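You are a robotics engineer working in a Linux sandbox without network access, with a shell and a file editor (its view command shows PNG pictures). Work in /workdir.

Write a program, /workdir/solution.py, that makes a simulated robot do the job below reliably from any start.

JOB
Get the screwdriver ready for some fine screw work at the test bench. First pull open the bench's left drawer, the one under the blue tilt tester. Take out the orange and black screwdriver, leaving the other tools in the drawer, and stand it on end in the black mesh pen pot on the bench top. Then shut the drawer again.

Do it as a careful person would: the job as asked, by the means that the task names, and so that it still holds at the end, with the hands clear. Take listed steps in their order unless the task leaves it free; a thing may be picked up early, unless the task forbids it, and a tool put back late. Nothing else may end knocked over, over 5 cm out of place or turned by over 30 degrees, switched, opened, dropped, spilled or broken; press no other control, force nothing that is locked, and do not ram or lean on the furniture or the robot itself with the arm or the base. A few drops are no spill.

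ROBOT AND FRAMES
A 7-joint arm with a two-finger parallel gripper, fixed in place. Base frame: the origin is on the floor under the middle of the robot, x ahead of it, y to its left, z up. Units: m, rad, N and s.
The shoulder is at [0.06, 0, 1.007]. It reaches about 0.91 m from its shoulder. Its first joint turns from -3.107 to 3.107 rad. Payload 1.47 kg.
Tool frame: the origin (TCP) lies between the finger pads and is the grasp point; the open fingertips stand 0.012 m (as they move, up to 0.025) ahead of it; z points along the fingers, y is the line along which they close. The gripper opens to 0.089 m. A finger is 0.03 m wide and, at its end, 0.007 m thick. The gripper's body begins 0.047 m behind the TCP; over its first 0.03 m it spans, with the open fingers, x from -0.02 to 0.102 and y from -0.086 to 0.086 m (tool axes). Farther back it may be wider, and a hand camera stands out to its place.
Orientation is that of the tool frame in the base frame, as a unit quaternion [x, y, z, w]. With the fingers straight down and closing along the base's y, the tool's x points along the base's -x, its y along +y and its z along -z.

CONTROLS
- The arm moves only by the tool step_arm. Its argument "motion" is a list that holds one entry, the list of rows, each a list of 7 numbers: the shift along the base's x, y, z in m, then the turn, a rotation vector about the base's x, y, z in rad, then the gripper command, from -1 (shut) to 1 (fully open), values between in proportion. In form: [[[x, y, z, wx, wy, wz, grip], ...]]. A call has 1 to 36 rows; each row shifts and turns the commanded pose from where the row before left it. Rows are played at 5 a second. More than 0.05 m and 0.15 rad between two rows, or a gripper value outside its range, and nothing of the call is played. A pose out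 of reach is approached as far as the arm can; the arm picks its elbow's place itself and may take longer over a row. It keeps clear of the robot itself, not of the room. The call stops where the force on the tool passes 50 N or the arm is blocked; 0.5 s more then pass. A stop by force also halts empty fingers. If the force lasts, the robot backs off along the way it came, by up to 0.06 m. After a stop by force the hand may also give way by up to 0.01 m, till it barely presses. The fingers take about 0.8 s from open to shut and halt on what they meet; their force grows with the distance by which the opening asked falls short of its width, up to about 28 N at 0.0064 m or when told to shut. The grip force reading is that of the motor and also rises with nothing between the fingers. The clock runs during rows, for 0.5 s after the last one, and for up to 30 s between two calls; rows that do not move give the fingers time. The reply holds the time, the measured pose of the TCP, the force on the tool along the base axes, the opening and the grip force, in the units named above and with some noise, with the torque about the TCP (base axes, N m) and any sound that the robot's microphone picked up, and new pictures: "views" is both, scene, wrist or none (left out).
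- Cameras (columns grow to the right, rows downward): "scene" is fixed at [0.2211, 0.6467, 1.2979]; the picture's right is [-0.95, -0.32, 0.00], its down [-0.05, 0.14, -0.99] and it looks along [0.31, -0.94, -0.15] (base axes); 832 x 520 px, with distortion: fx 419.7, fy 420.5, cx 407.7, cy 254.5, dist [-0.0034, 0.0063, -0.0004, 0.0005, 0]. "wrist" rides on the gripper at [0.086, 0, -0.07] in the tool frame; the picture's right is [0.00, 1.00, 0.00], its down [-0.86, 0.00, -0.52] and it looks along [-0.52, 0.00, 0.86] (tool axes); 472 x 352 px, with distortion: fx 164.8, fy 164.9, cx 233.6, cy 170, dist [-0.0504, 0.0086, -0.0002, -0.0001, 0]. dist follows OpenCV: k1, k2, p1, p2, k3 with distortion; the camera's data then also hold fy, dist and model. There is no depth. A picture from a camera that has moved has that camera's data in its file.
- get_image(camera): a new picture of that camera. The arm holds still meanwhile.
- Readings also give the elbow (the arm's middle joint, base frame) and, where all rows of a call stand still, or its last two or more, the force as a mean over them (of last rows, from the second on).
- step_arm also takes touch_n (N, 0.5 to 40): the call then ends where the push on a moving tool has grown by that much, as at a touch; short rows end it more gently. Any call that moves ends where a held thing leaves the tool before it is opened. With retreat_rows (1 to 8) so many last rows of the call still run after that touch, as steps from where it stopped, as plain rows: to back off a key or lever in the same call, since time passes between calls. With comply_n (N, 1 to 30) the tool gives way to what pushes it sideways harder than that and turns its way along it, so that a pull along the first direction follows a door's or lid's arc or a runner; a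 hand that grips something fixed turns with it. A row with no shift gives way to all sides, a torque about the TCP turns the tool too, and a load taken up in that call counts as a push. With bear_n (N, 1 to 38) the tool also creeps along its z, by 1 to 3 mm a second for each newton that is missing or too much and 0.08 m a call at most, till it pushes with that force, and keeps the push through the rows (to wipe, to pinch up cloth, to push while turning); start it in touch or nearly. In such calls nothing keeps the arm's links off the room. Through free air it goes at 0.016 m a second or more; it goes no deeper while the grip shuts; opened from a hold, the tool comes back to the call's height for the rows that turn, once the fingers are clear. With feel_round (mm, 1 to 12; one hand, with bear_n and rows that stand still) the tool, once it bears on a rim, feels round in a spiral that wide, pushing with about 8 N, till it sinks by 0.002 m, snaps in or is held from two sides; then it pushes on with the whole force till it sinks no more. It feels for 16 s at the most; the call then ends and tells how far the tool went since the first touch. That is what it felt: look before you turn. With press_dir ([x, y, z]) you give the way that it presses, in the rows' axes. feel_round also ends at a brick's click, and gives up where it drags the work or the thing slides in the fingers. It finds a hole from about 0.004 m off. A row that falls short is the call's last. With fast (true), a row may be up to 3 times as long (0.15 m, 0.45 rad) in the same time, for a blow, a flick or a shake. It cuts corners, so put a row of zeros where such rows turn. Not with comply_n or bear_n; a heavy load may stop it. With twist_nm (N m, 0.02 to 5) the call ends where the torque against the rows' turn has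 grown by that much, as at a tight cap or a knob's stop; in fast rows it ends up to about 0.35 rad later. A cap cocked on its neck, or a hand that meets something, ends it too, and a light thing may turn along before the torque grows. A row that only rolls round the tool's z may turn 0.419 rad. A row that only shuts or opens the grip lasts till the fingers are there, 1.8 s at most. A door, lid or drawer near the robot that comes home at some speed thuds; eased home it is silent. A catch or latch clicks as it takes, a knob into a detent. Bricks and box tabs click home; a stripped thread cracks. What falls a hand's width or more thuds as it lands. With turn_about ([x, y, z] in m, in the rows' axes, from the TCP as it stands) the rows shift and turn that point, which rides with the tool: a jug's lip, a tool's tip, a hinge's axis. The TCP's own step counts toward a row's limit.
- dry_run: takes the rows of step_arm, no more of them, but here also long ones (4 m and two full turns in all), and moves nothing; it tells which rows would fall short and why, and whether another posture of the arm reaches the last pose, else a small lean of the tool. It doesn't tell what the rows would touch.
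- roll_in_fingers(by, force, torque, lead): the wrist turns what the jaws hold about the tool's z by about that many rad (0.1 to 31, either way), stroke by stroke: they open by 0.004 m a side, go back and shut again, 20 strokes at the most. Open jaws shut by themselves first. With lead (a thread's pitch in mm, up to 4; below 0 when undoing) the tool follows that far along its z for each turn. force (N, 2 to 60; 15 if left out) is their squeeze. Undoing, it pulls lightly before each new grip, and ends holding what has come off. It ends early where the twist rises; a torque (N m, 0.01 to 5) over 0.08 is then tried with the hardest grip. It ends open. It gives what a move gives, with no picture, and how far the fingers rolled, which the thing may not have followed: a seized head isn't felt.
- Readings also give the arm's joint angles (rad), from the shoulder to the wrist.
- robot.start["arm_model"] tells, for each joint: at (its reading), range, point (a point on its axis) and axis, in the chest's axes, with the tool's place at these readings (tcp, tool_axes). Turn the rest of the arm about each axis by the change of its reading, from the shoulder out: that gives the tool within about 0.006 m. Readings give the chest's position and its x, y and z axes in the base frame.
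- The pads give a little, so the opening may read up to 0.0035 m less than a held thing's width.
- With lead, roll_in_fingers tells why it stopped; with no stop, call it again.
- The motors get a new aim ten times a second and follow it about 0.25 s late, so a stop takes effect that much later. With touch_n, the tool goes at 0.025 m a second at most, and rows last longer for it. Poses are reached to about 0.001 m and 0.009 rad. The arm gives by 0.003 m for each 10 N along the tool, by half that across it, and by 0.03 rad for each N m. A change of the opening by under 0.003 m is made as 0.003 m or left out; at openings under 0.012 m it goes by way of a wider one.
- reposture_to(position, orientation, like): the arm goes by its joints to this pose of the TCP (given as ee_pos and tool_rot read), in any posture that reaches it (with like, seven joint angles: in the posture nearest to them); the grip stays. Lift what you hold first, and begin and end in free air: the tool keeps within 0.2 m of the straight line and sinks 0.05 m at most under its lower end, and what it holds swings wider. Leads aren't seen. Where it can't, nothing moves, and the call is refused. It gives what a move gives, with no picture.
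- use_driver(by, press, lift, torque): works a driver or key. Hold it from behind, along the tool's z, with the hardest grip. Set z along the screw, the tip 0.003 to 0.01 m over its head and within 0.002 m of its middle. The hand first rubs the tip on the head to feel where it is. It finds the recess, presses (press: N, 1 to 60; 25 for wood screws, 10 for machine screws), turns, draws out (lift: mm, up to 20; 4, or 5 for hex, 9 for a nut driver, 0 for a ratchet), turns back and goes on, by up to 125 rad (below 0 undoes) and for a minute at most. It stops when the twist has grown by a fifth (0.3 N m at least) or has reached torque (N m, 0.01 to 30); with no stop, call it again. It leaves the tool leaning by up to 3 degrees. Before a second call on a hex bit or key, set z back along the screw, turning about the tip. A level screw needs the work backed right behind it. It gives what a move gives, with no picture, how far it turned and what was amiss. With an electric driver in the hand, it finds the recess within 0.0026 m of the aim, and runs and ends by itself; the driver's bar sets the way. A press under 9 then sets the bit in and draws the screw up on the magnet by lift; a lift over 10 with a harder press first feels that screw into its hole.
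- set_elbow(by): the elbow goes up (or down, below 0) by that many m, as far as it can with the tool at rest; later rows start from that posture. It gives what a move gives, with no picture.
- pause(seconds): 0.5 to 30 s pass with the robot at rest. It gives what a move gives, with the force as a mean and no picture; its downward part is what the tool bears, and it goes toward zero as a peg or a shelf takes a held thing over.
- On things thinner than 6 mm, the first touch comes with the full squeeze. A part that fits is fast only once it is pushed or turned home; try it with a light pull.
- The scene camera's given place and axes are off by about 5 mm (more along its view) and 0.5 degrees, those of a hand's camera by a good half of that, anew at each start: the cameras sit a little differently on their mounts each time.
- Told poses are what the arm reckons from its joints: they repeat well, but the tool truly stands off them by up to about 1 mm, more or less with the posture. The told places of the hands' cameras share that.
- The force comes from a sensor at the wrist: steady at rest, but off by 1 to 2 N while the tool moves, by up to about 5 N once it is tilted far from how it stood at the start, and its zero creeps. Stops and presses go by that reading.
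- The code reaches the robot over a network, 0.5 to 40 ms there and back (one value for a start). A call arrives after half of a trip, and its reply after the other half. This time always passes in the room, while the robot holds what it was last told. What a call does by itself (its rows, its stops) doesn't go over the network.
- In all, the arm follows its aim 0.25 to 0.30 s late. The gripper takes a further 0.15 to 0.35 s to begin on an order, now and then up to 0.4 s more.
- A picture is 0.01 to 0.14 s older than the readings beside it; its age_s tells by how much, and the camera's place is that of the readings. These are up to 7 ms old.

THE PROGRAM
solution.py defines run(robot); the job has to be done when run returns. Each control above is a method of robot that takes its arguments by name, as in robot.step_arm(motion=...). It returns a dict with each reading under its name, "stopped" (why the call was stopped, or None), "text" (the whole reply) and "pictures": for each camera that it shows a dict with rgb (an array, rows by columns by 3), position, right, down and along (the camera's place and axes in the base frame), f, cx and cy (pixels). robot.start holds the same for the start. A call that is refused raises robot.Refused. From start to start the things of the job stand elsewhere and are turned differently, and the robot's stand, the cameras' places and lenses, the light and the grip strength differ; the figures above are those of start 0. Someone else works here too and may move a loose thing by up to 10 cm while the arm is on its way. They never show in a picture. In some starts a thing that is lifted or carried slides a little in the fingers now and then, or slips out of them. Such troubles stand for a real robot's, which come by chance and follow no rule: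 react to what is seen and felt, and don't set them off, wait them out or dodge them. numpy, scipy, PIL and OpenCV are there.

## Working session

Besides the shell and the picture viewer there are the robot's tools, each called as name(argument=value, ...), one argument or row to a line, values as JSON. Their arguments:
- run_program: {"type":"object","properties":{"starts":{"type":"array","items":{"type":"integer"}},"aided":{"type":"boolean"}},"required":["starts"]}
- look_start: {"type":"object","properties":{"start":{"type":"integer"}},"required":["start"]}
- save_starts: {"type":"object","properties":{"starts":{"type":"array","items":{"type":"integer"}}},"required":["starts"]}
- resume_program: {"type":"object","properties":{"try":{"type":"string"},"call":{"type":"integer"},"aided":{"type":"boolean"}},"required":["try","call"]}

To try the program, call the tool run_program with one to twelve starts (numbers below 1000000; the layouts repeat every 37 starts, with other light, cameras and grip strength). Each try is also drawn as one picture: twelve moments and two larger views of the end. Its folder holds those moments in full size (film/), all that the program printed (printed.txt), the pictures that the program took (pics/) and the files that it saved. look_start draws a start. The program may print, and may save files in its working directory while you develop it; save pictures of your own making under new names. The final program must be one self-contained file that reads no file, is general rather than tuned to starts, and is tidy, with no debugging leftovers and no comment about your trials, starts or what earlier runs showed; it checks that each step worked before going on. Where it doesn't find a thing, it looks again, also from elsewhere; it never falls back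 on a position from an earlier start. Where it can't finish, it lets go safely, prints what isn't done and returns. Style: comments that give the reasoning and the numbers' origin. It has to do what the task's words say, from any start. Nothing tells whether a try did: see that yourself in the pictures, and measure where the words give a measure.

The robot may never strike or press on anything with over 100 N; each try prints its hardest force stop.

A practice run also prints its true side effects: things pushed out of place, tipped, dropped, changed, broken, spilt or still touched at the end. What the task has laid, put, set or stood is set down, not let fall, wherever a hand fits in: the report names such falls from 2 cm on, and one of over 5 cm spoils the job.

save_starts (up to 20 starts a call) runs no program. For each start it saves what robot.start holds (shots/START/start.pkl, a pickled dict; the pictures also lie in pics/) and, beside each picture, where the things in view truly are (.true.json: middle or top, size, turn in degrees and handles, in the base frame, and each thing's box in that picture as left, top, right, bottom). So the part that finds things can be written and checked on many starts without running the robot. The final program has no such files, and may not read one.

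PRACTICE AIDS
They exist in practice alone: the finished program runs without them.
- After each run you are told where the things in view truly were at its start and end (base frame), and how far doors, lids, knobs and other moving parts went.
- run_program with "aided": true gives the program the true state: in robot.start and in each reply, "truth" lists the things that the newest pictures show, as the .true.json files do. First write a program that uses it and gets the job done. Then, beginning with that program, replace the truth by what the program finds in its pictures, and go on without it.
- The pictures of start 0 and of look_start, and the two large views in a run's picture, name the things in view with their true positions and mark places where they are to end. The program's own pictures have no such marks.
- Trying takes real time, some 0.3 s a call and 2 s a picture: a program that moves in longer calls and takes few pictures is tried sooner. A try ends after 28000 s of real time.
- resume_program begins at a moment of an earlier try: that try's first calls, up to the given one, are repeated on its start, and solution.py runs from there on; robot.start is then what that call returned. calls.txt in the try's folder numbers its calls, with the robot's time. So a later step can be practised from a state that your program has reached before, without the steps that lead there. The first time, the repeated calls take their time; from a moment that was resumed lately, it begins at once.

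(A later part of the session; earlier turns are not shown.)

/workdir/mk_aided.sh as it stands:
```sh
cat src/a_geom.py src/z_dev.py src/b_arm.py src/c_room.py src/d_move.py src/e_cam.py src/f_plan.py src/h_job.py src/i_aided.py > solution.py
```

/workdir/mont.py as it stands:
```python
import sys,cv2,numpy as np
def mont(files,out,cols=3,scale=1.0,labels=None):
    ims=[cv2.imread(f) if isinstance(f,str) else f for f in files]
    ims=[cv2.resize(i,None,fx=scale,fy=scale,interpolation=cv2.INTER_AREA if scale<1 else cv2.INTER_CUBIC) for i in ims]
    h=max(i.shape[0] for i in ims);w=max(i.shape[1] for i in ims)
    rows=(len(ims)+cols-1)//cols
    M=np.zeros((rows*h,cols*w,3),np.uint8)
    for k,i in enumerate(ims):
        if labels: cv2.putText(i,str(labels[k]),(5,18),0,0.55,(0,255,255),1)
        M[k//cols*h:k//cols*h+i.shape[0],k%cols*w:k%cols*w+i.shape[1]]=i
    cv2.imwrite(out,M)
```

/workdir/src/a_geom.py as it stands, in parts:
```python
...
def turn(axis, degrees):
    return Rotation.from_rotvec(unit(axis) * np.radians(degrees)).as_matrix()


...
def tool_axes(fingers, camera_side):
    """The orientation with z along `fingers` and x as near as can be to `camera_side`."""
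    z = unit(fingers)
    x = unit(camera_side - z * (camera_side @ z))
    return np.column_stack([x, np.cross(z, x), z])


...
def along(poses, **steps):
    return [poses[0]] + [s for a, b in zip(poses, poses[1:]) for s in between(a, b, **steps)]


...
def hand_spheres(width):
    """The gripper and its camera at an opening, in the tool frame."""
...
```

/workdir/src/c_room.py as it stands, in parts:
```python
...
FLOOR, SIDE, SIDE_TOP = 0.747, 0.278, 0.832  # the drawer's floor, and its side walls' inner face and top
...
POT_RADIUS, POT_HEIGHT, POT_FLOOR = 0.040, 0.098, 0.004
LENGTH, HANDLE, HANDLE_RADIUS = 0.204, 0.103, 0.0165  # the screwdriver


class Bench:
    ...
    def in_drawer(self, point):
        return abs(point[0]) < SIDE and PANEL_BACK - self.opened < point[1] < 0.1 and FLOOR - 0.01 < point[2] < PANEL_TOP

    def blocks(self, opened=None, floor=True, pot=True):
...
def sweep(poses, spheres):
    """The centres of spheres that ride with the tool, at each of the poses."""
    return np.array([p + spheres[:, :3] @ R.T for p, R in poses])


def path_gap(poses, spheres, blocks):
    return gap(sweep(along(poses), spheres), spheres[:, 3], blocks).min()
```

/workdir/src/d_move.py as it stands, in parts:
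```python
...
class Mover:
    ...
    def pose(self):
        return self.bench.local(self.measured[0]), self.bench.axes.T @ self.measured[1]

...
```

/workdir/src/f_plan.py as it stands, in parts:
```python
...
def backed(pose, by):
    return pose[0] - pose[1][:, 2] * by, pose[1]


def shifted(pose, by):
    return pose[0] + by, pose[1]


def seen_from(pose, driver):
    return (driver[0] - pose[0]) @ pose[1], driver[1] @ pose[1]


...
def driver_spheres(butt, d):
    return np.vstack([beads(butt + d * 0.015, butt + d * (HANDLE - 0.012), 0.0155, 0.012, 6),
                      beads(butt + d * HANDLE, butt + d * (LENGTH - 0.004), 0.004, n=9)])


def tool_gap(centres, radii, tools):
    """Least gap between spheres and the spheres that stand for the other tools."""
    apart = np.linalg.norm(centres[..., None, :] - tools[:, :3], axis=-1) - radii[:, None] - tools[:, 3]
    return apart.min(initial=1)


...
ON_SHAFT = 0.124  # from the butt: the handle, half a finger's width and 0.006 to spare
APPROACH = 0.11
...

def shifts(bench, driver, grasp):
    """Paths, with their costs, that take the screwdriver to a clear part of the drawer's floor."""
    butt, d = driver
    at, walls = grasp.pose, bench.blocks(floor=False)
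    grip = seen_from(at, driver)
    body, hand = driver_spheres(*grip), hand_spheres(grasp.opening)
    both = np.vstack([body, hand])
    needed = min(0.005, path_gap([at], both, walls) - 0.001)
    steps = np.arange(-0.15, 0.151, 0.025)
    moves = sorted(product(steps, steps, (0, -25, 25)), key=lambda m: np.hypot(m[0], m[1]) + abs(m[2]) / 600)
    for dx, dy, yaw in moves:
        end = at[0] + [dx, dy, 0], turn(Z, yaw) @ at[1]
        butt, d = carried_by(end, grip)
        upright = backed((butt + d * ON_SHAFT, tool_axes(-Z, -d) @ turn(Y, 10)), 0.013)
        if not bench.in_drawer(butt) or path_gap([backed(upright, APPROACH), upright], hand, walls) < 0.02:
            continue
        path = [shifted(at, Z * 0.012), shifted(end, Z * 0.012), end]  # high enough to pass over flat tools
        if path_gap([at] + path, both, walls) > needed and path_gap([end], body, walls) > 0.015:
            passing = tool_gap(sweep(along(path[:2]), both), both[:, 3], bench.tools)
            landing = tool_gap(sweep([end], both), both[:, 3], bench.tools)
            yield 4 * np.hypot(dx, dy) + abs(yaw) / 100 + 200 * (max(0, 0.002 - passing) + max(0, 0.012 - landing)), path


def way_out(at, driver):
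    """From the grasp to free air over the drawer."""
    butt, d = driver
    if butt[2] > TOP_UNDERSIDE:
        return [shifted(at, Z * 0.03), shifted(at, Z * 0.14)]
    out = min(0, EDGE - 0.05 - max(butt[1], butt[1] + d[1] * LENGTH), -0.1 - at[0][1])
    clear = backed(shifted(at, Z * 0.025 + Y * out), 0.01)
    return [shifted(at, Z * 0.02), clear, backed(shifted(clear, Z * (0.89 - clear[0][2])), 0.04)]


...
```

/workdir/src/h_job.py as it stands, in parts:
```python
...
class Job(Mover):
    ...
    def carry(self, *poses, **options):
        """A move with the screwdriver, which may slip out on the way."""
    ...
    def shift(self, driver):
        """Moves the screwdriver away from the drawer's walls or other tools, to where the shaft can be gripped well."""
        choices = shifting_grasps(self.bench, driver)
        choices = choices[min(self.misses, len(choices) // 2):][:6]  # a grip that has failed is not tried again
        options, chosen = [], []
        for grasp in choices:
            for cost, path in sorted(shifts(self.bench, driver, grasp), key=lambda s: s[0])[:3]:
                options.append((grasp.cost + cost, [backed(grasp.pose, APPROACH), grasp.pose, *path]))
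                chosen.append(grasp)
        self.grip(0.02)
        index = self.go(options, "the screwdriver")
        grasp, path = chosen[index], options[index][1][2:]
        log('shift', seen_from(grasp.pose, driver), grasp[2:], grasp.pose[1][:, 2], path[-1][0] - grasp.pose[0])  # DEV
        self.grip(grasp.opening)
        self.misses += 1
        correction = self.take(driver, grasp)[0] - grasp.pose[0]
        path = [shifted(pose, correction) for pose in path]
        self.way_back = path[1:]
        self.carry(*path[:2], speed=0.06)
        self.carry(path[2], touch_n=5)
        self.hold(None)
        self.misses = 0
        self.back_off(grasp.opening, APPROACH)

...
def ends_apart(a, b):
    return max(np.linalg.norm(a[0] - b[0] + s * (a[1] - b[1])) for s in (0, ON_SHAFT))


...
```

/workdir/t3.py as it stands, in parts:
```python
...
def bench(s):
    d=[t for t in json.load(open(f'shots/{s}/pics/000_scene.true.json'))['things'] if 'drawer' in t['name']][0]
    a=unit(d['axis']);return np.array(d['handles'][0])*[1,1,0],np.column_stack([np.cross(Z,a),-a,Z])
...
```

```bash
cd /workdir; cat runs/014_start17/log.txt; echo; cat runs/014_start18/log.txt; cat lab.py recmont.py cam.py
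```

```text
begin 0 5 cost 0.00 total 0.56 ease 2.61 [-0.423 -0.146  0.208  2.049 -0.639  0.646  0.982] 1 3.5
SNAP 0 bench t 4.4 drv inhand pot [0.155 0.019]
begin 0 5 cost 0.00 total 0.61 ease 1.67 [-0.632 -0.083  0.17   2.445 -2.406  0.434  2.609] 1 8.0
SNAP 1 bench t 8.9 drv inhand pot [0.155 0.019]
begin 5 10 cost 0.00 total 0.39 ease 1.12 [-0.171  0.608 -0.282  2.154 -2.723  0.934  1.561] 1 13.8
pinch drawer's handle 0.0112 [-0.2, -0.3, 1.3]
slid [ 0.001 -0.142  0.799] 0.0112 [0.4, -0.5, 0.1] None
begin 0 6 cost 0.00 total 0.71 ease 1.48 [-0.937  0.527  0.501  1.541 -0.268  1.143  1.977] 2 35.2
pinch drawer's front 0.0212 [2.6, -2.5, -0.1]
pinch drawer's front 0.018 [2.2, -3.3, 1.7]
begin 0 5 cost 0.00 total 0.35 ease 1.10 [-0.56  -0.533  0.239  2.538 -0.141  0.688  0.549] 1 57.1
SNAP 2 find t 58.0 drv [-0.16  -0.104  0.762] [ 0.05  -0.999  0.   ] inhand pot [0.155 0.019]
begin 0 5 cost 0.00 total 0.18 ease 2.32 [-0.69  -0.236  0.593  2.355 -0.405  0.585  1.   ] 1 59.3
SNAP 3 find t 60.3 drv [-0.16  -0.104  0.762] [ 0.05  -0.999  0.   ] inhand pot [0.155 0.019]
begin 0 60 cost 0.52 total 0.89 ease 1.08 [-1.216  0.356  1.134  2.116 -0.597  0.811  1.009] 1 67.6
pick (array([0.124, 0.   , 0.036]), array([-0.985,  0.   , -0.174])) (0.02, 0.006, np.float64(0.010999999999999996), np.float64(0.04601468700204516)) [-0.009  0.173 -0.985]
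SNAP 4 pre t 69.3 drv [-0.16  -0.104  0.762] [ 0.05  -0.999  0.   ] inhand pot [0.155 0.019]
SNAP 5 pre t 72.2 drv [-0.16  -0.104  0.762] [ 0.05  -0.999  0.   ] inhand pot [0.155 0.019]
pinch screwdriver 0.006 [-0.1, -0.1, 0.3]
SNAP 6 gripped t 77.9 drv [-0.16  -0.104  0.762] [ 0.05  -0.999  0.   ] inhand [0.124 0.    0.035] [-0.986 -0.004 -0.169] pot [0.155 0.019]
LOST stopped in row 6: the held thing left the tool; the commanded pose is now the measured one
!!! the screwdriver slipped out of the fingers
begin 0 5 cost 0.00 total 0.42 ease 2.03 [-2.385  0.813  2.327  2.452 -1.035  1.142  1.2  ] 1 87.3
SNAP 7 find t 88.3 drv [-0.184 -0.141  0.762] [ 0.138 -0.99   0.   ] inhand pot [0.155 0.019]
begin 0 5 cost 0.00 total 0.17 ease 2.26 [-2.03   0.408  2.084  2.288 -1.027  0.909  1.416] 1 89.7
SNAP 8 find t 90.7 drv [-0.184 -0.141  0.762] [ 0.138 -0.99   0.   ] inhand pot [0.155 0.019]
begin 0 60 cost 0.76 total 0.99 ease 1.15 [-1.434  0.594  1.474  2.17  -0.892  0.959  1.18 ] 1 96.0
pick (array([ 0.124, -0.   ,  0.036]), array([-0.985, -0.   , -0.174])) (0.02, 0.006, np.float64(0.010999999999999996), np.float64(0.012247819521758699)) [-0.024  0.172 -0.985]
SNAP 9 pre t 97.8 drv [-0.184 -0.141  0.762] [ 0.138 -0.99   0.   ] inhand pot [0.155 0.019]
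SNAP 10 pre t 99.9 drv [-0.184 -0.141  0.762] [ 0.138 -0.99   0.   ] inhand pot [0.155 0.019]
pinch screwdriver 0.006 [0.0, 0.1, 0.2]
SNAP 11 gripped t 105.7 drv [-0.183 -0.14   0.762] [ 0.138 -0.99   0.   ] inhand [0.124 0.001 0.035] [-0.985 -0.001 -0.175] pot [0.155 0.019]
LOST stopped in row 6: the held thing left the tool; the commanded pose is now the measured one
!!! the screwdriver slipped out of the fingers
begin 0 5 cost 0.00 total 0.28 ease 2.02 [-2.288  0.891  2.284  2.443 -1.103  1.228  1.243] 1 115.3
SNAP 12 find t 116.3 drv [-0.144 -0.148  0.768] [-0.013 -0.992 -0.124] inhand pot [0.155 0.019]
begin 0 5 cost 0.00 total 0.18 ease 2.24 [-1.902  0.513  2.006  2.276 -1.123  1.007  1.468] 1 117.7
SNAP 13 find t 118.6 drv [-0.144 -0.148  0.768] [-0.013 -0.992 -0.124] inhand pot [0.155 0.019]
begin 3 18 cost 0.10 total 0.30 ease 1.87 [-1.414  0.824  1.472  2.069 -1.236  1.105  1.414] 1 127.2
shift (array([0.036, 0.   , 0.019]), array([-0.985,  0.   , -0.174])) (0.044, 0.033, np.float64(0.010999999999999996), np.float64(0.051002901437244855)) [ 0.004  0.295 -0.956] [-0.     0.025  0.   ]
SNAP 14 pre t 130.4 drv [-0.144 -0.148  0.768] [-0.013 -0.992 -0.124] inhand pot [0.155 0.019]
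SNAP 15 pre t 133.3 drv [-0.144 -0.148  0.768] [-0.013 -0.992 -0.124] inhand pot [0.155 0.019]
pinch screwdriver 0.034 [0.5, 0.2, 0.6]
SNAP 16 gripped t 139.1 drv [-0.144 -0.148  0.768] [-0.013 -0.992 -0.124] inhand [ 0.036 -0.001  0.019] [-0.985 -0.    -0.173] pot [0.155 0.019]
begin 0 5 cost 0.00 total 0.32 ease 1.99 [-2.068  1.11   2.229  2.423 -1.261  1.474  1.329] 1 148.8
SNAP 17 find t 149.8 drv [-0.143 -0.124  0.768] [-0.013 -0.992 -0.124] inhand pot [0.155 0.019]
begin 0 5 cost 0.00 total 0.16 ease 2.25 [-1.632  0.912  1.952  2.25  -1.403  1.388  1.575] 1 151.0
SNAP 18 find t 152.0 drv [-0.143 -0.124  0.768] [-0.013 -0.992 -0.124] inhand pot [0.155 0.019]
begin 3 18 cost 0.00 total 0.15 ease 2.05 [-1.389  1.107  1.582  1.981 -1.437  1.346  1.415] 1 162.4
shift (array([0.036, 0.   , 0.019]), array([-0.985, -0.   , -0.174])) (0.044, 0.033, np.float64(0.010999999999999996), np.float64(0.051002901437244855)) [ 0.004  0.295 -0.956] [-0. -0.  0.]
SNAP 19 pre t 165.9 drv [-0.143 -0.124  0.768] [-0.013 -0.992 -0.124] inhand pot [0.155 0.019]
SNAP 20 pre t 168.0 drv [-0.143 -0.124  0.768] [-0.013 -0.992 -0.124] inhand pot [0.155 0.019]
pinch screwdriver 0.0336 [-0.2, -1.1, 2.7]
SNAP 21 gripped t 173.6 drv [-0.143 -0.124  0.768] [-0.013 -0.992 -0.124] inhand [ 0.036 -0.     0.019] [-0.985  0.004 -0.174] pot [0.155 0.019]
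begin 0 5 cost 0.00 total 0.27 ease 1.99 [-2.031  1.152  2.226  2.42  -1.287  1.521  1.342] 1 183.6
SNAP 22 find t 184.6 drv [-0.143 -0.124  0.768] [-0.013 -0.992 -0.124] inhand pot [0.155 0.019]
begin 0 5 cost 0.00 total 0.16 ease 2.25 [-1.632  0.912  1.952  2.25  -1.403  1.388  1.575] 1 185.8
SNAP 23 find t 186.8 drv [-0.143 -0.124  0.768] [-0.013 -0.992 -0.124] inhand pot [0.155 0.019]
begin 3 18 cost 0.00 total 0.15 ease 2.05 [-1.389  1.107  1.582  1.981 -1.437  1.346  1.415] 1 198.5
shift (array([0.036, 0.   , 0.019]), array([-0.985, -0.   , -0.174])) (0.044, 0.033, np.float64(0.010999999999999996), np.float64(0.051002901437244855)) [ 0.004  0.295 -0.956] [-0. -0.  0.]
SNAP 24 pre t 201.8 drv [-0.143 -0.124  0.768] [-0.013 -0.992 -0.124] inhand pot [0.155 0.019]
SNAP 25 pre t 204.1 drv [-0.143 -0.124  0.768] [-0.013 -0.992 -0.124] inhand pot [0.155 0.019]
pinch screwdriver 0.0336 [0.2, 1.9, 1.9]
SNAP 26 gripped t 210.5 drv [-0.143 -0.124  0.768] [-0.013 -0.992 -0.124] inhand [0.036 0.    0.019] [-0.985  0.002 -0.173] pot [0.155 0.019]
begin 0 5 cost 0.00 total 0.27 ease 1.99 [-2.031  1.152  2.226  2.42  -1.287  1.521  1.342] 1 219.6
SNAP 27 find t 220.6 drv [-0.143 -0.122  0.768] [-0.013 -0.992 -0.124] inhand pot [0.155 0.019]
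begin 0 5 cost 0.00 total 0.16 ease 2.25 [-1.632  0.912  1.952  2.25  -1.403  1.388  1.575] 1 221.8
SNAP 28 find t 222.8 drv [-0.143 -0.122  0.768] [-0.013 -0.992 -0.124] inhand pot [0.155 0.019]
begin 3 18 cost 0.00 total 0.15 ease 2.06 [-1.387  1.107  1.579  1.976 -1.436  1.344  1.412] 1 233.6
shift (array([0.036, 0.   , 0.019]), array([-0.985,  0.   , -0.174])) (0.044, 0.033, np.float64(0.010999999999999996), np.float64(0.051002901437244855)) [ 0.004  0.295 -0.956] [-0. -0.  0.]
SNAP 29 pre t 237.1 drv [-0.143 -0.122  0.768] [-0.013 -0.992 -0.124] inhand pot [0.155 0.019]
SNAP 30 pre t 240.0 drv [-0.143 -0.122  0.768] [-0.013 -0.992 -0.124] inhand pot [0.155 0.019]
pinch screwdriver 0.0336 [-0.3, -0.6, 0.7]
SNAP 31 gripped t 245.7 drv [-0.144 -0.123  0.768] [ 0.    -0.992 -0.123] inhand [ 0.035 -0.001  0.019] [-0.984  0.012 -0.176] pot [0.155 0.019]
begin 0 5 cost 0.00 total 0.27 ease 1.99 [-2.031  1.152  2.226  2.42  -1.287  1.521  1.342] 1 255.5
SNAP 32 find t 256.5 drv [-0.144 -0.123  0.768] [ 0.    -0.992 -0.123] inhand pot [0.155 0.019]
begin 0 5 cost 0.00 total 0.16 ease 2.25 [-1.632  0.912  1.952  2.25  -1.403  1.388  1.575] 1 257.7
SNAP 33 find t 258.6 drv [-0.144 -0.123  0.768] [ 0.    -0.992 -0.123] inhand pot [0.155 0.019]
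begin 3 18 cost 0.00 total 0.15 ease 2.06 [-1.391  1.097  1.575  1.98  -1.427  1.331  1.398] 1 267.8
shift (array([0.036, 0.   , 0.019]), array([-0.985,  0.   , -0.174])) (0.044, 0.033, np.float64(0.010999999999999996), np.float64(0.05093626721980517)) [ 0.     0.293 -0.956] [-0. -0.  0.]
SNAP 34 pre t 271.1 drv [-0.144 -0.123  0.768] [ 0.    -0.992 -0.123] inhand pot [0.155 0.019]
SNAP 35 pre t 273.3 drv [-0.144 -0.123  0.768] [ 0.    -0.992 -0.123] inhand pot [0.155 0.019]
pinch screwdriver 0.0336 [0.0, -0.4, 1.1]
SNAP 36 gripped t 279.1 drv [-0.144 -0.124  0.768] [ 0.013 -0.992 -0.124] inhand [ 0.035 -0.001  0.019] [-0.985  0.014 -0.172] pot [0.155 0.019]
begin 0 5 cost 0.00 total 0.27 ease 1.99 [-2.031  1.152  2.226  2.42  -1.287  1.521  1.342] 1 288.1
SNAP 37 find t 289.1 drv [-0.142 -0.123  0.768] [ 0.    -0.992 -0.123] inhand pot [0.155 0.019]
begin 0 5 cost 0.00 total 0.16 ease 2.25 [-1.632  0.912  1.952  2.25  -1.403  1.388  1.575] 1 290.3
SNAP 38 find t 291.2 drv [-0.142 -0.123  0.768] [ 0.    -0.992 -0.123] inhand pot [0.155 0.019]
begin 3 18 cost 0.00 total 0.15 ease 2.05 [-1.396  1.096  1.576  1.983 -1.427  1.33   1.397] 1 298.9
shift (array([0.036, 0.   , 0.019]), array([-0.985,  0.   , -0.174])) (0.044, 0.033, np.float64(0.010999999999999996), np.float64(0.05093626721980517)) [ 0.     0.293 -0.956] [-0. -0.  0.]
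SNAP 39 pre t 302.3 drv [-0.142 -0.123  0.768] [ 0.    -0.992 -0.123] inhand pot [0.155 0.019]
SNAP 40 pre t 304.4 drv [-0.142 -0.123  0.768] [ 0.    -0.992 -0.123] inhand pot [0.155 0.019]
pinch screwdriver 0.0336 [0.3, 0.1, 0.5]
SNAP 41 gripped t 310.1 drv [-0.141 -0.123  0.768] [-0.013 -0.992 -0.124] inhand [0.036 0.    0.019] [-0.986 -0.007 -0.169] pot [0.155 0.019]
begin 0 5 cost 0.00 total 0.27 ease 1.99 [-2.031  1.152  2.226  2.42  -1.287  1.521  1.342] 1 319.2
SNAP 42 find t 320.2 drv [-0.143 -0.122  0.768] [ 0.013 -0.992 -0.124] inhand pot [0.155 0.019]
begin 0 5 cost 0.00 total 0.16 ease 2.25 [-1.632  0.912  1.952  2.25  -1.403  1.388  1.575] 1 321.4
SNAP 43 find t 322.4 drv [-0.143 -0.122  0.768] [ 0.013 -0.992 -0.124] inhand pot [0.155 0.019]
begin 3 18 cost 0.00 total 0.15 ease 2.05 [-1.4    1.087  1.57   1.985 -1.421  1.316  1.382] 1 333.1
shift (array([0.036, 0.   , 0.019]), array([-0.985, -0.   , -0.174])) (0.044, 0.033, np.float64(0.010999999999999996), np.float64(0.051002901437244855)) [-0.004  0.295 -0.956] [-0. -0.  0.]
SNAP 44 pre t 336.6 drv [-0.143 -0.122  0.768] [ 0.013 -0.992 -0.124] inhand pot [0.155 0.019]
SNAP 45 pre t 338.8 drv [-0.143 -0.122  0.768] [ 0.013 -0.992 -0.124] inhand pot [0.155 0.019]
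pinch screwdriver 0.0336 [-0.5, -0.5, 0.3]
SNAP 46 gripped t 344.6 drv [-0.143 -0.122  0.768] [ 0.013 -0.992 -0.124] inhand [ 0.036 -0.     0.019] [-0.984  0.001 -0.177] pot [0.155 0.019]
begin 0 5 cost 0.00 total 0.27 ease 1.99 [-2.031  1.152  2.226  2.42  -1.287  1.521  1.342] 1 353.4
SNAP 47 find t 354.4 drv [-0.143 -0.123  0.768] [ 0.025 -0.992 -0.123] inhand pot [0.155 0.019]
begin 0 5 cost 0.00 total 0.16 ease 2.25 [-1.632  0.912  1.952  2.25  -1.403  1.388  1.575] 1 355.8
SNAP 48 find t 356.7 drv [-0.143 -0.123  0.768] [ 0.025 -0.992 -0.123] inhand pot [0.155 0.019]
begin 3 18 cost 0.00 total 0.15 ease 2.04 [-1.405  1.077  1.566  1.989 -1.412  1.303  1.368] 1 367.6
shift (array([ 0.036, -0.   ,  0.019]), array([-0.985, -0.   , -0.174])) (0.044, 0.033, np.float64(0.010999999999999996), np.float64(0.05093461035719017)) [-0.007  0.293 -0.956] [-0. -0.  0.]
SNAP 49 pre t 370.9 drv [-0.143 -0.123  0.768] [ 0.025 -0.992 -0.123] inhand pot [0.155 0.019]
SNAP 50 pre t 373.0 drv [-0.143 -0.123  0.768] [ 0.025 -0.992 -0.123] inhand pot [0.155 0.019]
pinch screwdriver 0.0336 [0.0, -0.8, 0.8]
SNAP 51 gripped t 378.7 drv [-0.145 -0.123  0.768] [ 0.038 -0.992 -0.124] inhand [ 0.037 -0.001  0.019] [-0.985  0.011 -0.171] pot [0.155 0.019]
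!!! GAVE UP it did not work in ten goes

begin 0 5 cost 0.00 total 0.73 ease 1.10 [-1.504 -1.152  0.937  2.346  0.926  0.891 -0.13 ] 1 5.2
SNAP 0 bench t 6.1 drv inhand pot [0.155 0.019]
begin 1 5 cost 0.50 total 1.14 ease 1.36 [-0.471  0.082  0.519  2.784  1.232 -1.058 -0.312] 1 9.9
SNAP 1 bench t 10.9 drv inhand pot [0.155 0.019]
begin 6 10 cost 0.40 total 0.95 ease 1.05 [ 0.573  1.214 -0.754  2.448  0.783 -0.962 -0.819] 1 16.3
pinch drawer's handle 0.0113 [0.1, -1.0, 6.0]
slid [ 0.    -0.141  0.799] 0.0113 [3.0, -1.6, 5.3] None
begin 0 6 cost 0.00 total 1.05 ease 0.93 [ 0.62   1.246 -1.781  1.941  1.191  1.639  0.988] 2 37.9
pinch drawer's front 0.0221 [1.9, -1.5, 0.2]
pinch drawer's front 0.0216 [4.6, -4.9, 0.3]
begin 0 5 cost 0.00 total 0.37 ease 1.21 [ 1.7    1.521 -2.417  2.72   0.931  1.377 -0.364] 1 60.5
SNAP 2 find t 61.5 drv [-0.219 -0.1    0.762] [ 0.113 -0.994  0.   ] inhand pot [0.155 0.019]
begin 0 5 cost 0.00 total 0.13 ease 1.11 [ 1.748  1.593 -2.105  2.577  1.177  1.31  -0.104] 1 62.9
SNAP 3 find t 63.9 drv [-0.219 -0.1    0.762] [ 0.113 -0.994  0.   ] inhand pot [0.155 0.019]
begin 1 60 cost 0.54 total 0.69 ease 1.22 [ 1.47   1.321 -1.796  2.305  1.269  1.393 -0.184] 1 68.1
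pick (array([0.124, 0.   , 0.036]), array([-0.985, -0.   , -0.174])) (0.02, 0.006, np.float64(0.010999999999999996), np.float64(0.020894023647893462)) [-0.018  0.173 -0.985]
SNAP 4 pre t 69.9 drv [-0.219 -0.1    0.762] [ 0.113 -0.994  0.   ] inhand pot [0.155 0.019]
SNAP 5 pre t 72.1 drv [-0.219 -0.1    0.762] [ 0.113 -0.994  0.   ] inhand pot [0.155 0.019]
pinch screwdriver 0.006 [0.0, 0.1, 0.6]
SNAP 6 gripped t 77.8 drv [-0.217 -0.1    0.762] [ 0.113 -0.994  0.   ] inhand [ 0.124 -0.     0.036] [-0.984  0.01  -0.178] pot [0.155 0.019]
LOST stopped in row 6: the held thing left the tool; the commanded pose is now the measured one
!!! the screwdriver slipped out of the fingers
begin 0 5 cost 0.00 total 0.22 ease 1.22 [ 1.7    1.521 -2.417  2.72   0.931  1.377 -0.364] 1 86.1
SNAP 7 find t 87.1 drv [-0.216 -0.141  0.762] [ 0.012 -1.     0.   ] inhand pot [0.155 0.019]
begin 0 5 cost 0.00 total 0.13 ease 1.12 [ 1.747  1.595 -2.105  2.577  1.178  1.312 -0.105] 1 88.4
SNAP 8 find t 89.3 drv [-0.216 -0.141  0.762] [ 0.012 -1.     0.   ] inhand pot [0.155 0.019]
begin 11 50 cost 1.22 total 1.34 ease 1.21 [ 1.602  1.389 -1.831  2.358  1.263  1.446 -0.019] 1 95.0
pick (array([0.124, 0.   , 0.036]), array([-0.985, -0.   , -0.174])) (0.02, 0.006, np.float64(0.010999999999999996), np.float64(0.009357299178319164)) [-0.003  0.174 -0.985]
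SNAP 9 pre t 96.8 drv [-0.216 -0.141  0.762] [ 0.012 -1.     0.   ] inhand pot [0.155 0.019]
SNAP 10 pre t 99.0 drv [-0.216 -0.141  0.762] [ 0.012 -1.     0.   ] inhand pot [0.155 0.019]
pinch screwdriver 0.006 [0.2, -0.1, 0.5]
SNAP 11 gripped t 104.8 drv [-0.215 -0.14   0.762] [ 0. -1.  0.] inhand [0.125 0.001 0.037] [-0.985 -0.024 -0.172] pot [0.155 0.019]
SNAP 12 lifted t 107.5 drv [-0.215 -0.148  0.915] [ 0.013 -1.     0.018] inhand [0.125 0.001 0.038] [-0.982 -0.012 -0.191] pot [0.155 0.019]
begin 1 10 cost 0.53 total 0.54 ease 1.23 [ 1.575  1.292 -1.919  2.287  1.136  1.463 -0.015] 1 107.5
heading 0
SNAP 13 sight t 115.6 drv [ 0.057 -0.189  0.989] [0.    0.754 0.657] inhand [0.125 0.    0.038] [-0.981 -0.008 -0.192] pot [0.155 0.019]
SNAP 14 over t 119.6 drv [0.154 0.021 1.02 ] [0.025 0.    1.   ] inhand [0.125 0.002 0.038] [-0.981 -0.024 -0.194] pot [0.155 0.019]
SNAP 15 in t 126.0 drv [0.155 0.019 0.92 ] [0.012 0.012 1.   ] inhand [0.125 0.001 0.037] [-0.984 -0.011 -0.18 ] pot [0.155 0.019]
SNAP 16 down t 130.7 drv [0.157 0.021 0.904] [0. 0. 1.] inhand [ 0.125 -0.     0.037] [-0.984 -0.002 -0.179] pot [0.155 0.019]
SNAP 17 away t 137.0 drv [0.155 0.023 0.903] [ 0.025 -0.076  0.997] inhand pot [0.155 0.019]
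begin 0 5 cost 0.00 total 0.67 ease 1.34 [ 1.088  1.722 -2.308  2.719  1.736  1.299 -0.86 ] 1 142.3
SNAP 18 check t 143.3 drv [0.155 0.023 0.903] [ 0.025 -0.076  0.997] inhand pot [0.155 0.019]
begin 3 6 cost 0.00 total 0.45 ease 0.97 [ 1.535  1.543 -2.248  2.77   0.921  1.775 -2.098] 1 148.5
pinch drawer's front 0.0221 [1.1, -2.5, 0.7]
pinch drawer's front 0.0216 [-0.7, 0.0, 1.0]
begin 0 10 cost 0.00 total 1.02 ease 1.05 [ 1.402  1.044 -1.107  2.851 -2.375  0.707 -0.752] 1 174.4
pinch drawer's handle 0.0113 [-1.1, 1.0, 3.6]
slid [0.    0.001 0.798] 0.0113 [-2.1, 1.4, 3.6] stopped in row 8: the force on the tool changed by as much as was asked; the commanded pose now lies on the row's line, as far along as the tool got
   swing off [ 1.449  1.317 -1.855  2.575 -2.611 -0.249 -2.447] [ 0.    -0.017  0.04  -0.018 -0.126  0.003  0.152] None
begin 3 5 cost 1.00 total 1.57 ease 1.15 [ 1.449  1.317 -1.855  2.575 -2.611 -0.249 -2.447] 1 190.9
SNAP 19 end t 191.9 drv [0.155 0.023 0.903] [ 0.025 -0.076  0.997] inhand pot [0.155 0.019]
END {'name': 'cross screwdriver', 'centre': [0.43, -0.462, 1.005], 'size': [0.204, 0.034, 0.031], 'yaw': 144.0, 'tilt': 93, 'foot_top_z': [0.903, 1.108], 'handles': [[0.434, -0.464, 0.949]]}
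import pickle,sys,glob,numpy as np
from mont import mont
def recs(pattern,label=None,first=False):
    for f in sorted(glob.glob(f'runs/{pattern}/rec.pkl'),key=lambda f:(f.split('/')[1][:3],int(f.split('start')[1].split('/')[0]))):
        for i,r in enumerate(pickle.load(open(f,'rb'))):
            if label is None or r[0] in label.split(','):
                yield f.split('/')[1].replace('start','')+':%d'%i,r
                if first: break
if __name__=='__main__':
    L=list(recs(sys.argv[1],sys.argv[2],len(sys.argv)>3))
    mont([r[1]['rgb'][:300,:,::-1].copy() for _,r in L],'v/m.png',4,0.85,[n for n,_ in L])
import pickle,sys,numpy as np
from mont import mont
def show(run,out,sel=None,cols=4,scale=0.85):
    R=pickle.load(open(f'runs/{run}/rec.pkl','rb'))
    if sel is not None: R=[r for i,r in enumerate(R) if i in sel or r[0] in sel]
    mont([r[1]['rgb'][...,::-1].copy() for r in R],out,cols,scale,[r[0] for r in R])
if __name__=='__main__':
    show(sys.argv[1],'v/m.png',[int(a) if a.isdigit() else a for a in sys.argv[2:]] or None)
import numpy as np, json, cv2
class Cam:
    def __init__(s,d):
        s.p=np.array(d['position'],float);s.R=np.array([d['right'],d['down'],d['along']],float)
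        s.K=np.array([[d['f'],0,d['cx']],[0,d.get('fy',d['f']),d['cy']],[0,0,1]]);s.D=np.array(d.get('dist',[0]*5),float)
        s.rgb=d.get('rgb')
    @staticmethod
    def load(base):
        d=json.load(open(base+'.json'));d['rgb']=cv2.imread(base+'.png')[...,::-1].copy();return Cam(d)
    def ray(s,uv):
        n=cv2.undistortPointsIter(np.array(uv,float).reshape(-1,1,2),s.K,s.D,None,None,(3,50,1e-9)).reshape(-1,2)
        r=np.c_[n,np.ones(len(n))]@s.R
        return r/np.linalg.norm(r,axis=1)[:,None]
    def proj(s,P):
        c=(np.asarray(P,float)-s.p)@s.R.T;x=c[...,0]/c[...,2];y=c[...,1]/c[...,2];r=x*x+y*y
        k1,k2,p1,p2,k3=s.D;f=1+r*(k1+r*(k2+r*k3))
        return np.stack([s.K[0,0]*(x*f+2*p1*x*y+p2*(r+2*x*x))+s.K[0,2],s.K[1,1]*(y*f+p1*(r+2*y*y)+2*p2*x*y)+s.K[1,2]],-1)
def tri(obs):
    A=np.zeros((3,3));b=np.zeros(3)
    for c,uv in obs:
        r=c.ray([uv])[0];M=np.eye(3)-np.outer(r,r);A+=M;b+=M@c.p
    return np.linalg.solve(A,b)
def ortho(c,o,ex,ey,xr,yr,res):
    xs=np.arange(xr[0],xr[1],res);ys=np.arange(yr[0],yr[1],res)
    P=o+xs[None,:,None]*ex+ys[:,None,None]*ey
    uv=c.proj(P).astype(np.float32); uv[((P-c.p)@c.R[2])<=0.01]=-10
    return cv2.remap(c.rgb,uv[...,0],uv[...,1],cv2.INTER_CUBIC)
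```

```bash
cd /workdir; ls runs/014_start17; grep -n -i "left the" -B3 -A2 runs/014_start17/calls.txt | cut -c1-300 | head -60; nproc; free -g
```

```text
calls.txt
film
film.png
log.txt
pics
printed.txt
rec.pkl
solution.py
2
               total        used        free      shared  buff/cache   available
Mem:               3           0           3           0           0           3
Swap:              0           0           0
```

```bash
cd /workdir; grep -n "LOST\|SLID\|!!!" runs/*/log.txt | cut -c1-200 | head -30; python3 recmont.py 014_start17 2 3 4 5 6 7 12 15
```

```text
runs/010_start13/log.txt:20:!!! TROUBLE no way for the arm to pick
runs/010_start16/log.txt:19:!!! TROUBLE no way for the arm to pick
runs/010_start7/log.txt:31:!!! LOST hover stopped in row 17: the held thing left the tool; the commanded pose is now the measured one 0.0 501]
runs/010_start7/log.txt:42:!!! NOT STANDING
runs/010_start7/log.txt:65:!!! NOT STANDING
runs/010_start7/log.txt:89:!!! NOT STANDING
runs/010_start7/log.txt:114:!!! NOT STANDING
runs/010_start7/log.txt:139:!!! NOT STANDING
runs/010_start8/log.txt:37:!!! NOT STANDING
runs/010_start8/log.txt:43:!!! TROUBLE no way for the arm to pick
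runs/014_start17/log.txt:21:LOST stopped in row 6: the held thing left the tool; the commanded pose is now the measured one
runs/014_start17/log.txt:22:!!! the screwdriver slipped out of the fingers
runs/014_start17/log.txt:33:LOST stopped in row 6: the held thing left the tool; the commanded pose is now the measured one
runs/014_start17/log.txt:34:!!! the screwdriver slipped out of the fingers
runs/014_start17/log.txt:115:!!! GAVE UP it did not work in ten goes
runs/014_start18/log.txt:21:LOST stopped in row 6: the held thing left the tool; the commanded pose is now the measured one
runs/014_start18/log.txt:22:!!! the screwdriver slipped out of the fingers
```

View /workdir/v/m.png

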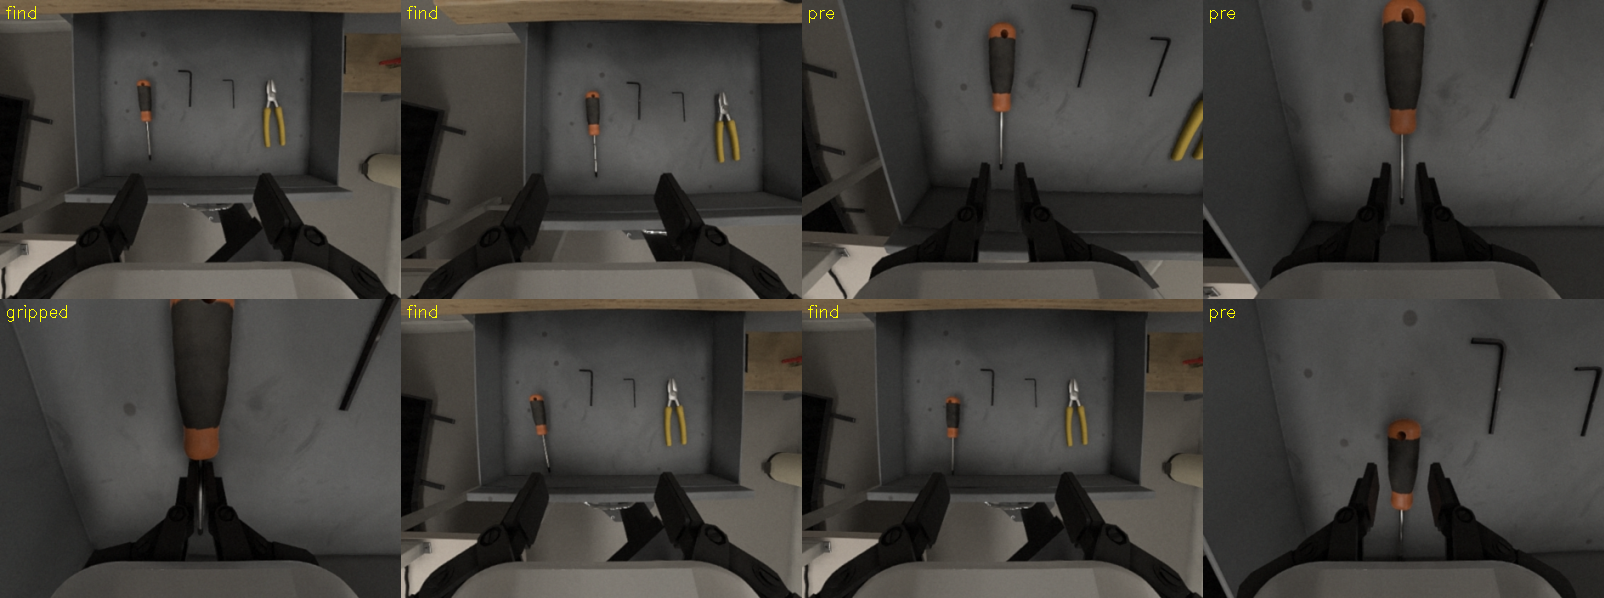

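```bash
cd /workdir; python3 - <<'E'
import re
s=open('src/f_plan.py').read()
a=s.index('def shifts('); b=s.index('def way_out(')
s=s[:a]+'''def shifts(bench, driver, grasp):
    """Paths, with their costs, that lay the screwdriver level on a clear part of the drawer's floor."""
    at, walls = grasp.pose, bench.blocks(floor=False)
    grip = seen_from(at, driver)
    body, hand = driver_spheres(*grip), hand_spheres(grasp.opening)
    both = np.vstack([body, hand])
    needed = min(0.005, path_gap([at], both, walls) - 0.001)
    level = tool_axes(Z, driver[1])[:, 0]
    middle = driver[0] + driver[1] * LENGTH / 2
    for x, y, yaw in product(np.arange(-0.2, 0.21, 0.025), np.arange(-0.25, -0.12, 0.025), (0, -25, 25)):
        d = turn(Z, yaw) @ level
        butt = np.array([x, y, FLOOR + LYING]) - d * LENGTH / 2
        far = np.hypot(x - middle[0], y - middle[1])
        if far > (0.16 if bench.in_drawer(middle) else 0.3) or ends_apart((butt, d), driver) < 0.01:
            continue
        upright = backed((butt + d * ON_SHAFT, tool_axes(-Z, -d) @ turn(Y, 10)), 0.013)
        if path_gap([backed(upright, APPROACH), upright], hand, walls) < 0.02:
            continue
        R = tool_axes(d, Z) @ tool_axes(driver[1], Z).T @ at[1]
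        end = butt - R @ grip[0], R
        height = max(at[0][2], end[0][2]) + 0.012  # enough to pass over flat tools
        path = [shifted(pose, Z * (height - pose[0][2])) for pose in (at, end)] + [end]
        if path_gap([at] + path, both, walls) > needed and path_gap([end], body, walls) > 0.015:
            passing = tool_gap(sweep(along(path[:2]), both), both[:, 3], bench.tools)
            landing = tool_gap(sweep([end], both), both[:, 3], bench.tools)
            yield 4 * far + abs(yaw) / 100 + 200 * (max(0, 0.002 - passing) + max(0, 0.012 - landing)), path


'''+s[b:]
open('src/f_plan.py','w').write(s)
s=open('src/c_room.py').read()
s=s.replace("# the screwdriver\n","# the screwdriver\nLYING = 0.015                                # the height of its axis when it lies level\n")
open('src/c_room.py','w').write(s)
s=open('src/h_job.py').read()
s=s.replace("self.carry(path[2], touch_n=5)","self.carry(shifted(path[2], -Z * 0.002), speed=0.02, touch_n=3)")
open('src/h_job.py','w').write(s)
E
sh mk_aided.sh; cat src/x2.py | head -30; grep -n "" runs/014_start17/calls.txt | sed -n '58,75p' | cut -c1-150
```

```text
def setup(robot, run):
    s = int(run.split('start')[1]) % 37
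    st = pickle.load(open(f'/workdir/shots/{s}/start.pkl', 'rb'))
    now = robot.start
    class Fake: start = st
    m = Mover(Fake); m.robot = robot; m.note(now, resync=True)
    R = pickle.load(open(f'/workdir/runs/{run}/rec.pkl', 'rb'))
    m.bench = Bench(*R[-1][3]); m.bench.opened = 0.415; m.bench.pot = np.array([0.155, 0.019])
    return m

def state(m, label):
    m.play([STILL] * 2, views='wrist')
    butt, d = true_driver(m.reply, m.bench); p = truth(m.reply, 'pot'); c = m.bench.local(np.array(p['centre']))
    tip = butt + d * LENGTH
    if label: log('  %-8s' % label, 'lean %.1f' % np.degrees(np.arccos(abs(d[2]))), 'butt', butt - np.r_[c[:2], TOP], 'tip', tip - np.r_[c[:2], TOP], 'pot', c[:2], p['tilt'], p['yaw'], m.width)
    m.bench.pot = c[:2]
    return butt, d

def run(robot):
    global LEAN
    m = setup(robot, '010_start7'); b = m.bench
    m.asked_width = 0
    for lean, off, heading in [(8, .033, h) for h in (0, 7, 14, 21, -7, -14, -21)] + [(10.5, .033, h) for h in (0, 10, -10)] + [(31, 0.024, 0)]:
        log('TRIAL', lean, off, heading)
        butt, d = state(m, ''); grip = seen_from(m.pose, (butt, d))
        grip = grip[0] * [1, 0, 1], unit(grip[1] * [1, 0, 1])
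        LEAN = 8
        m.move(standing(grip, b.pot, heading, TOP + POT_FLOOR + 0.008, 0.01), speed=0.06)
        LEAN = lean
58:58 98.9 s step_arm
59:59 99.9 s step_arm
60:60 100.6 s step_arm
61:61 103.0 s step_arm
62:62 104.7 s step_arm
63:63 105.7 s step_arm
64:64 107.5 s step_arm
65:65 109.1 s step_arm
66:66 110.8 s step_arm
67:67 113.1 s step_arm
68:68 115.3 s reposture_to
69:69 116.3 s step_arm
70:70 117.7 s reposture_to
71:71 118.6 s step_arm
72:72 125.4 s step_arm
73:73 127.2 s reposture_to
74:74 128.7 s step_arm
75:75 129.5 s step_arm
```

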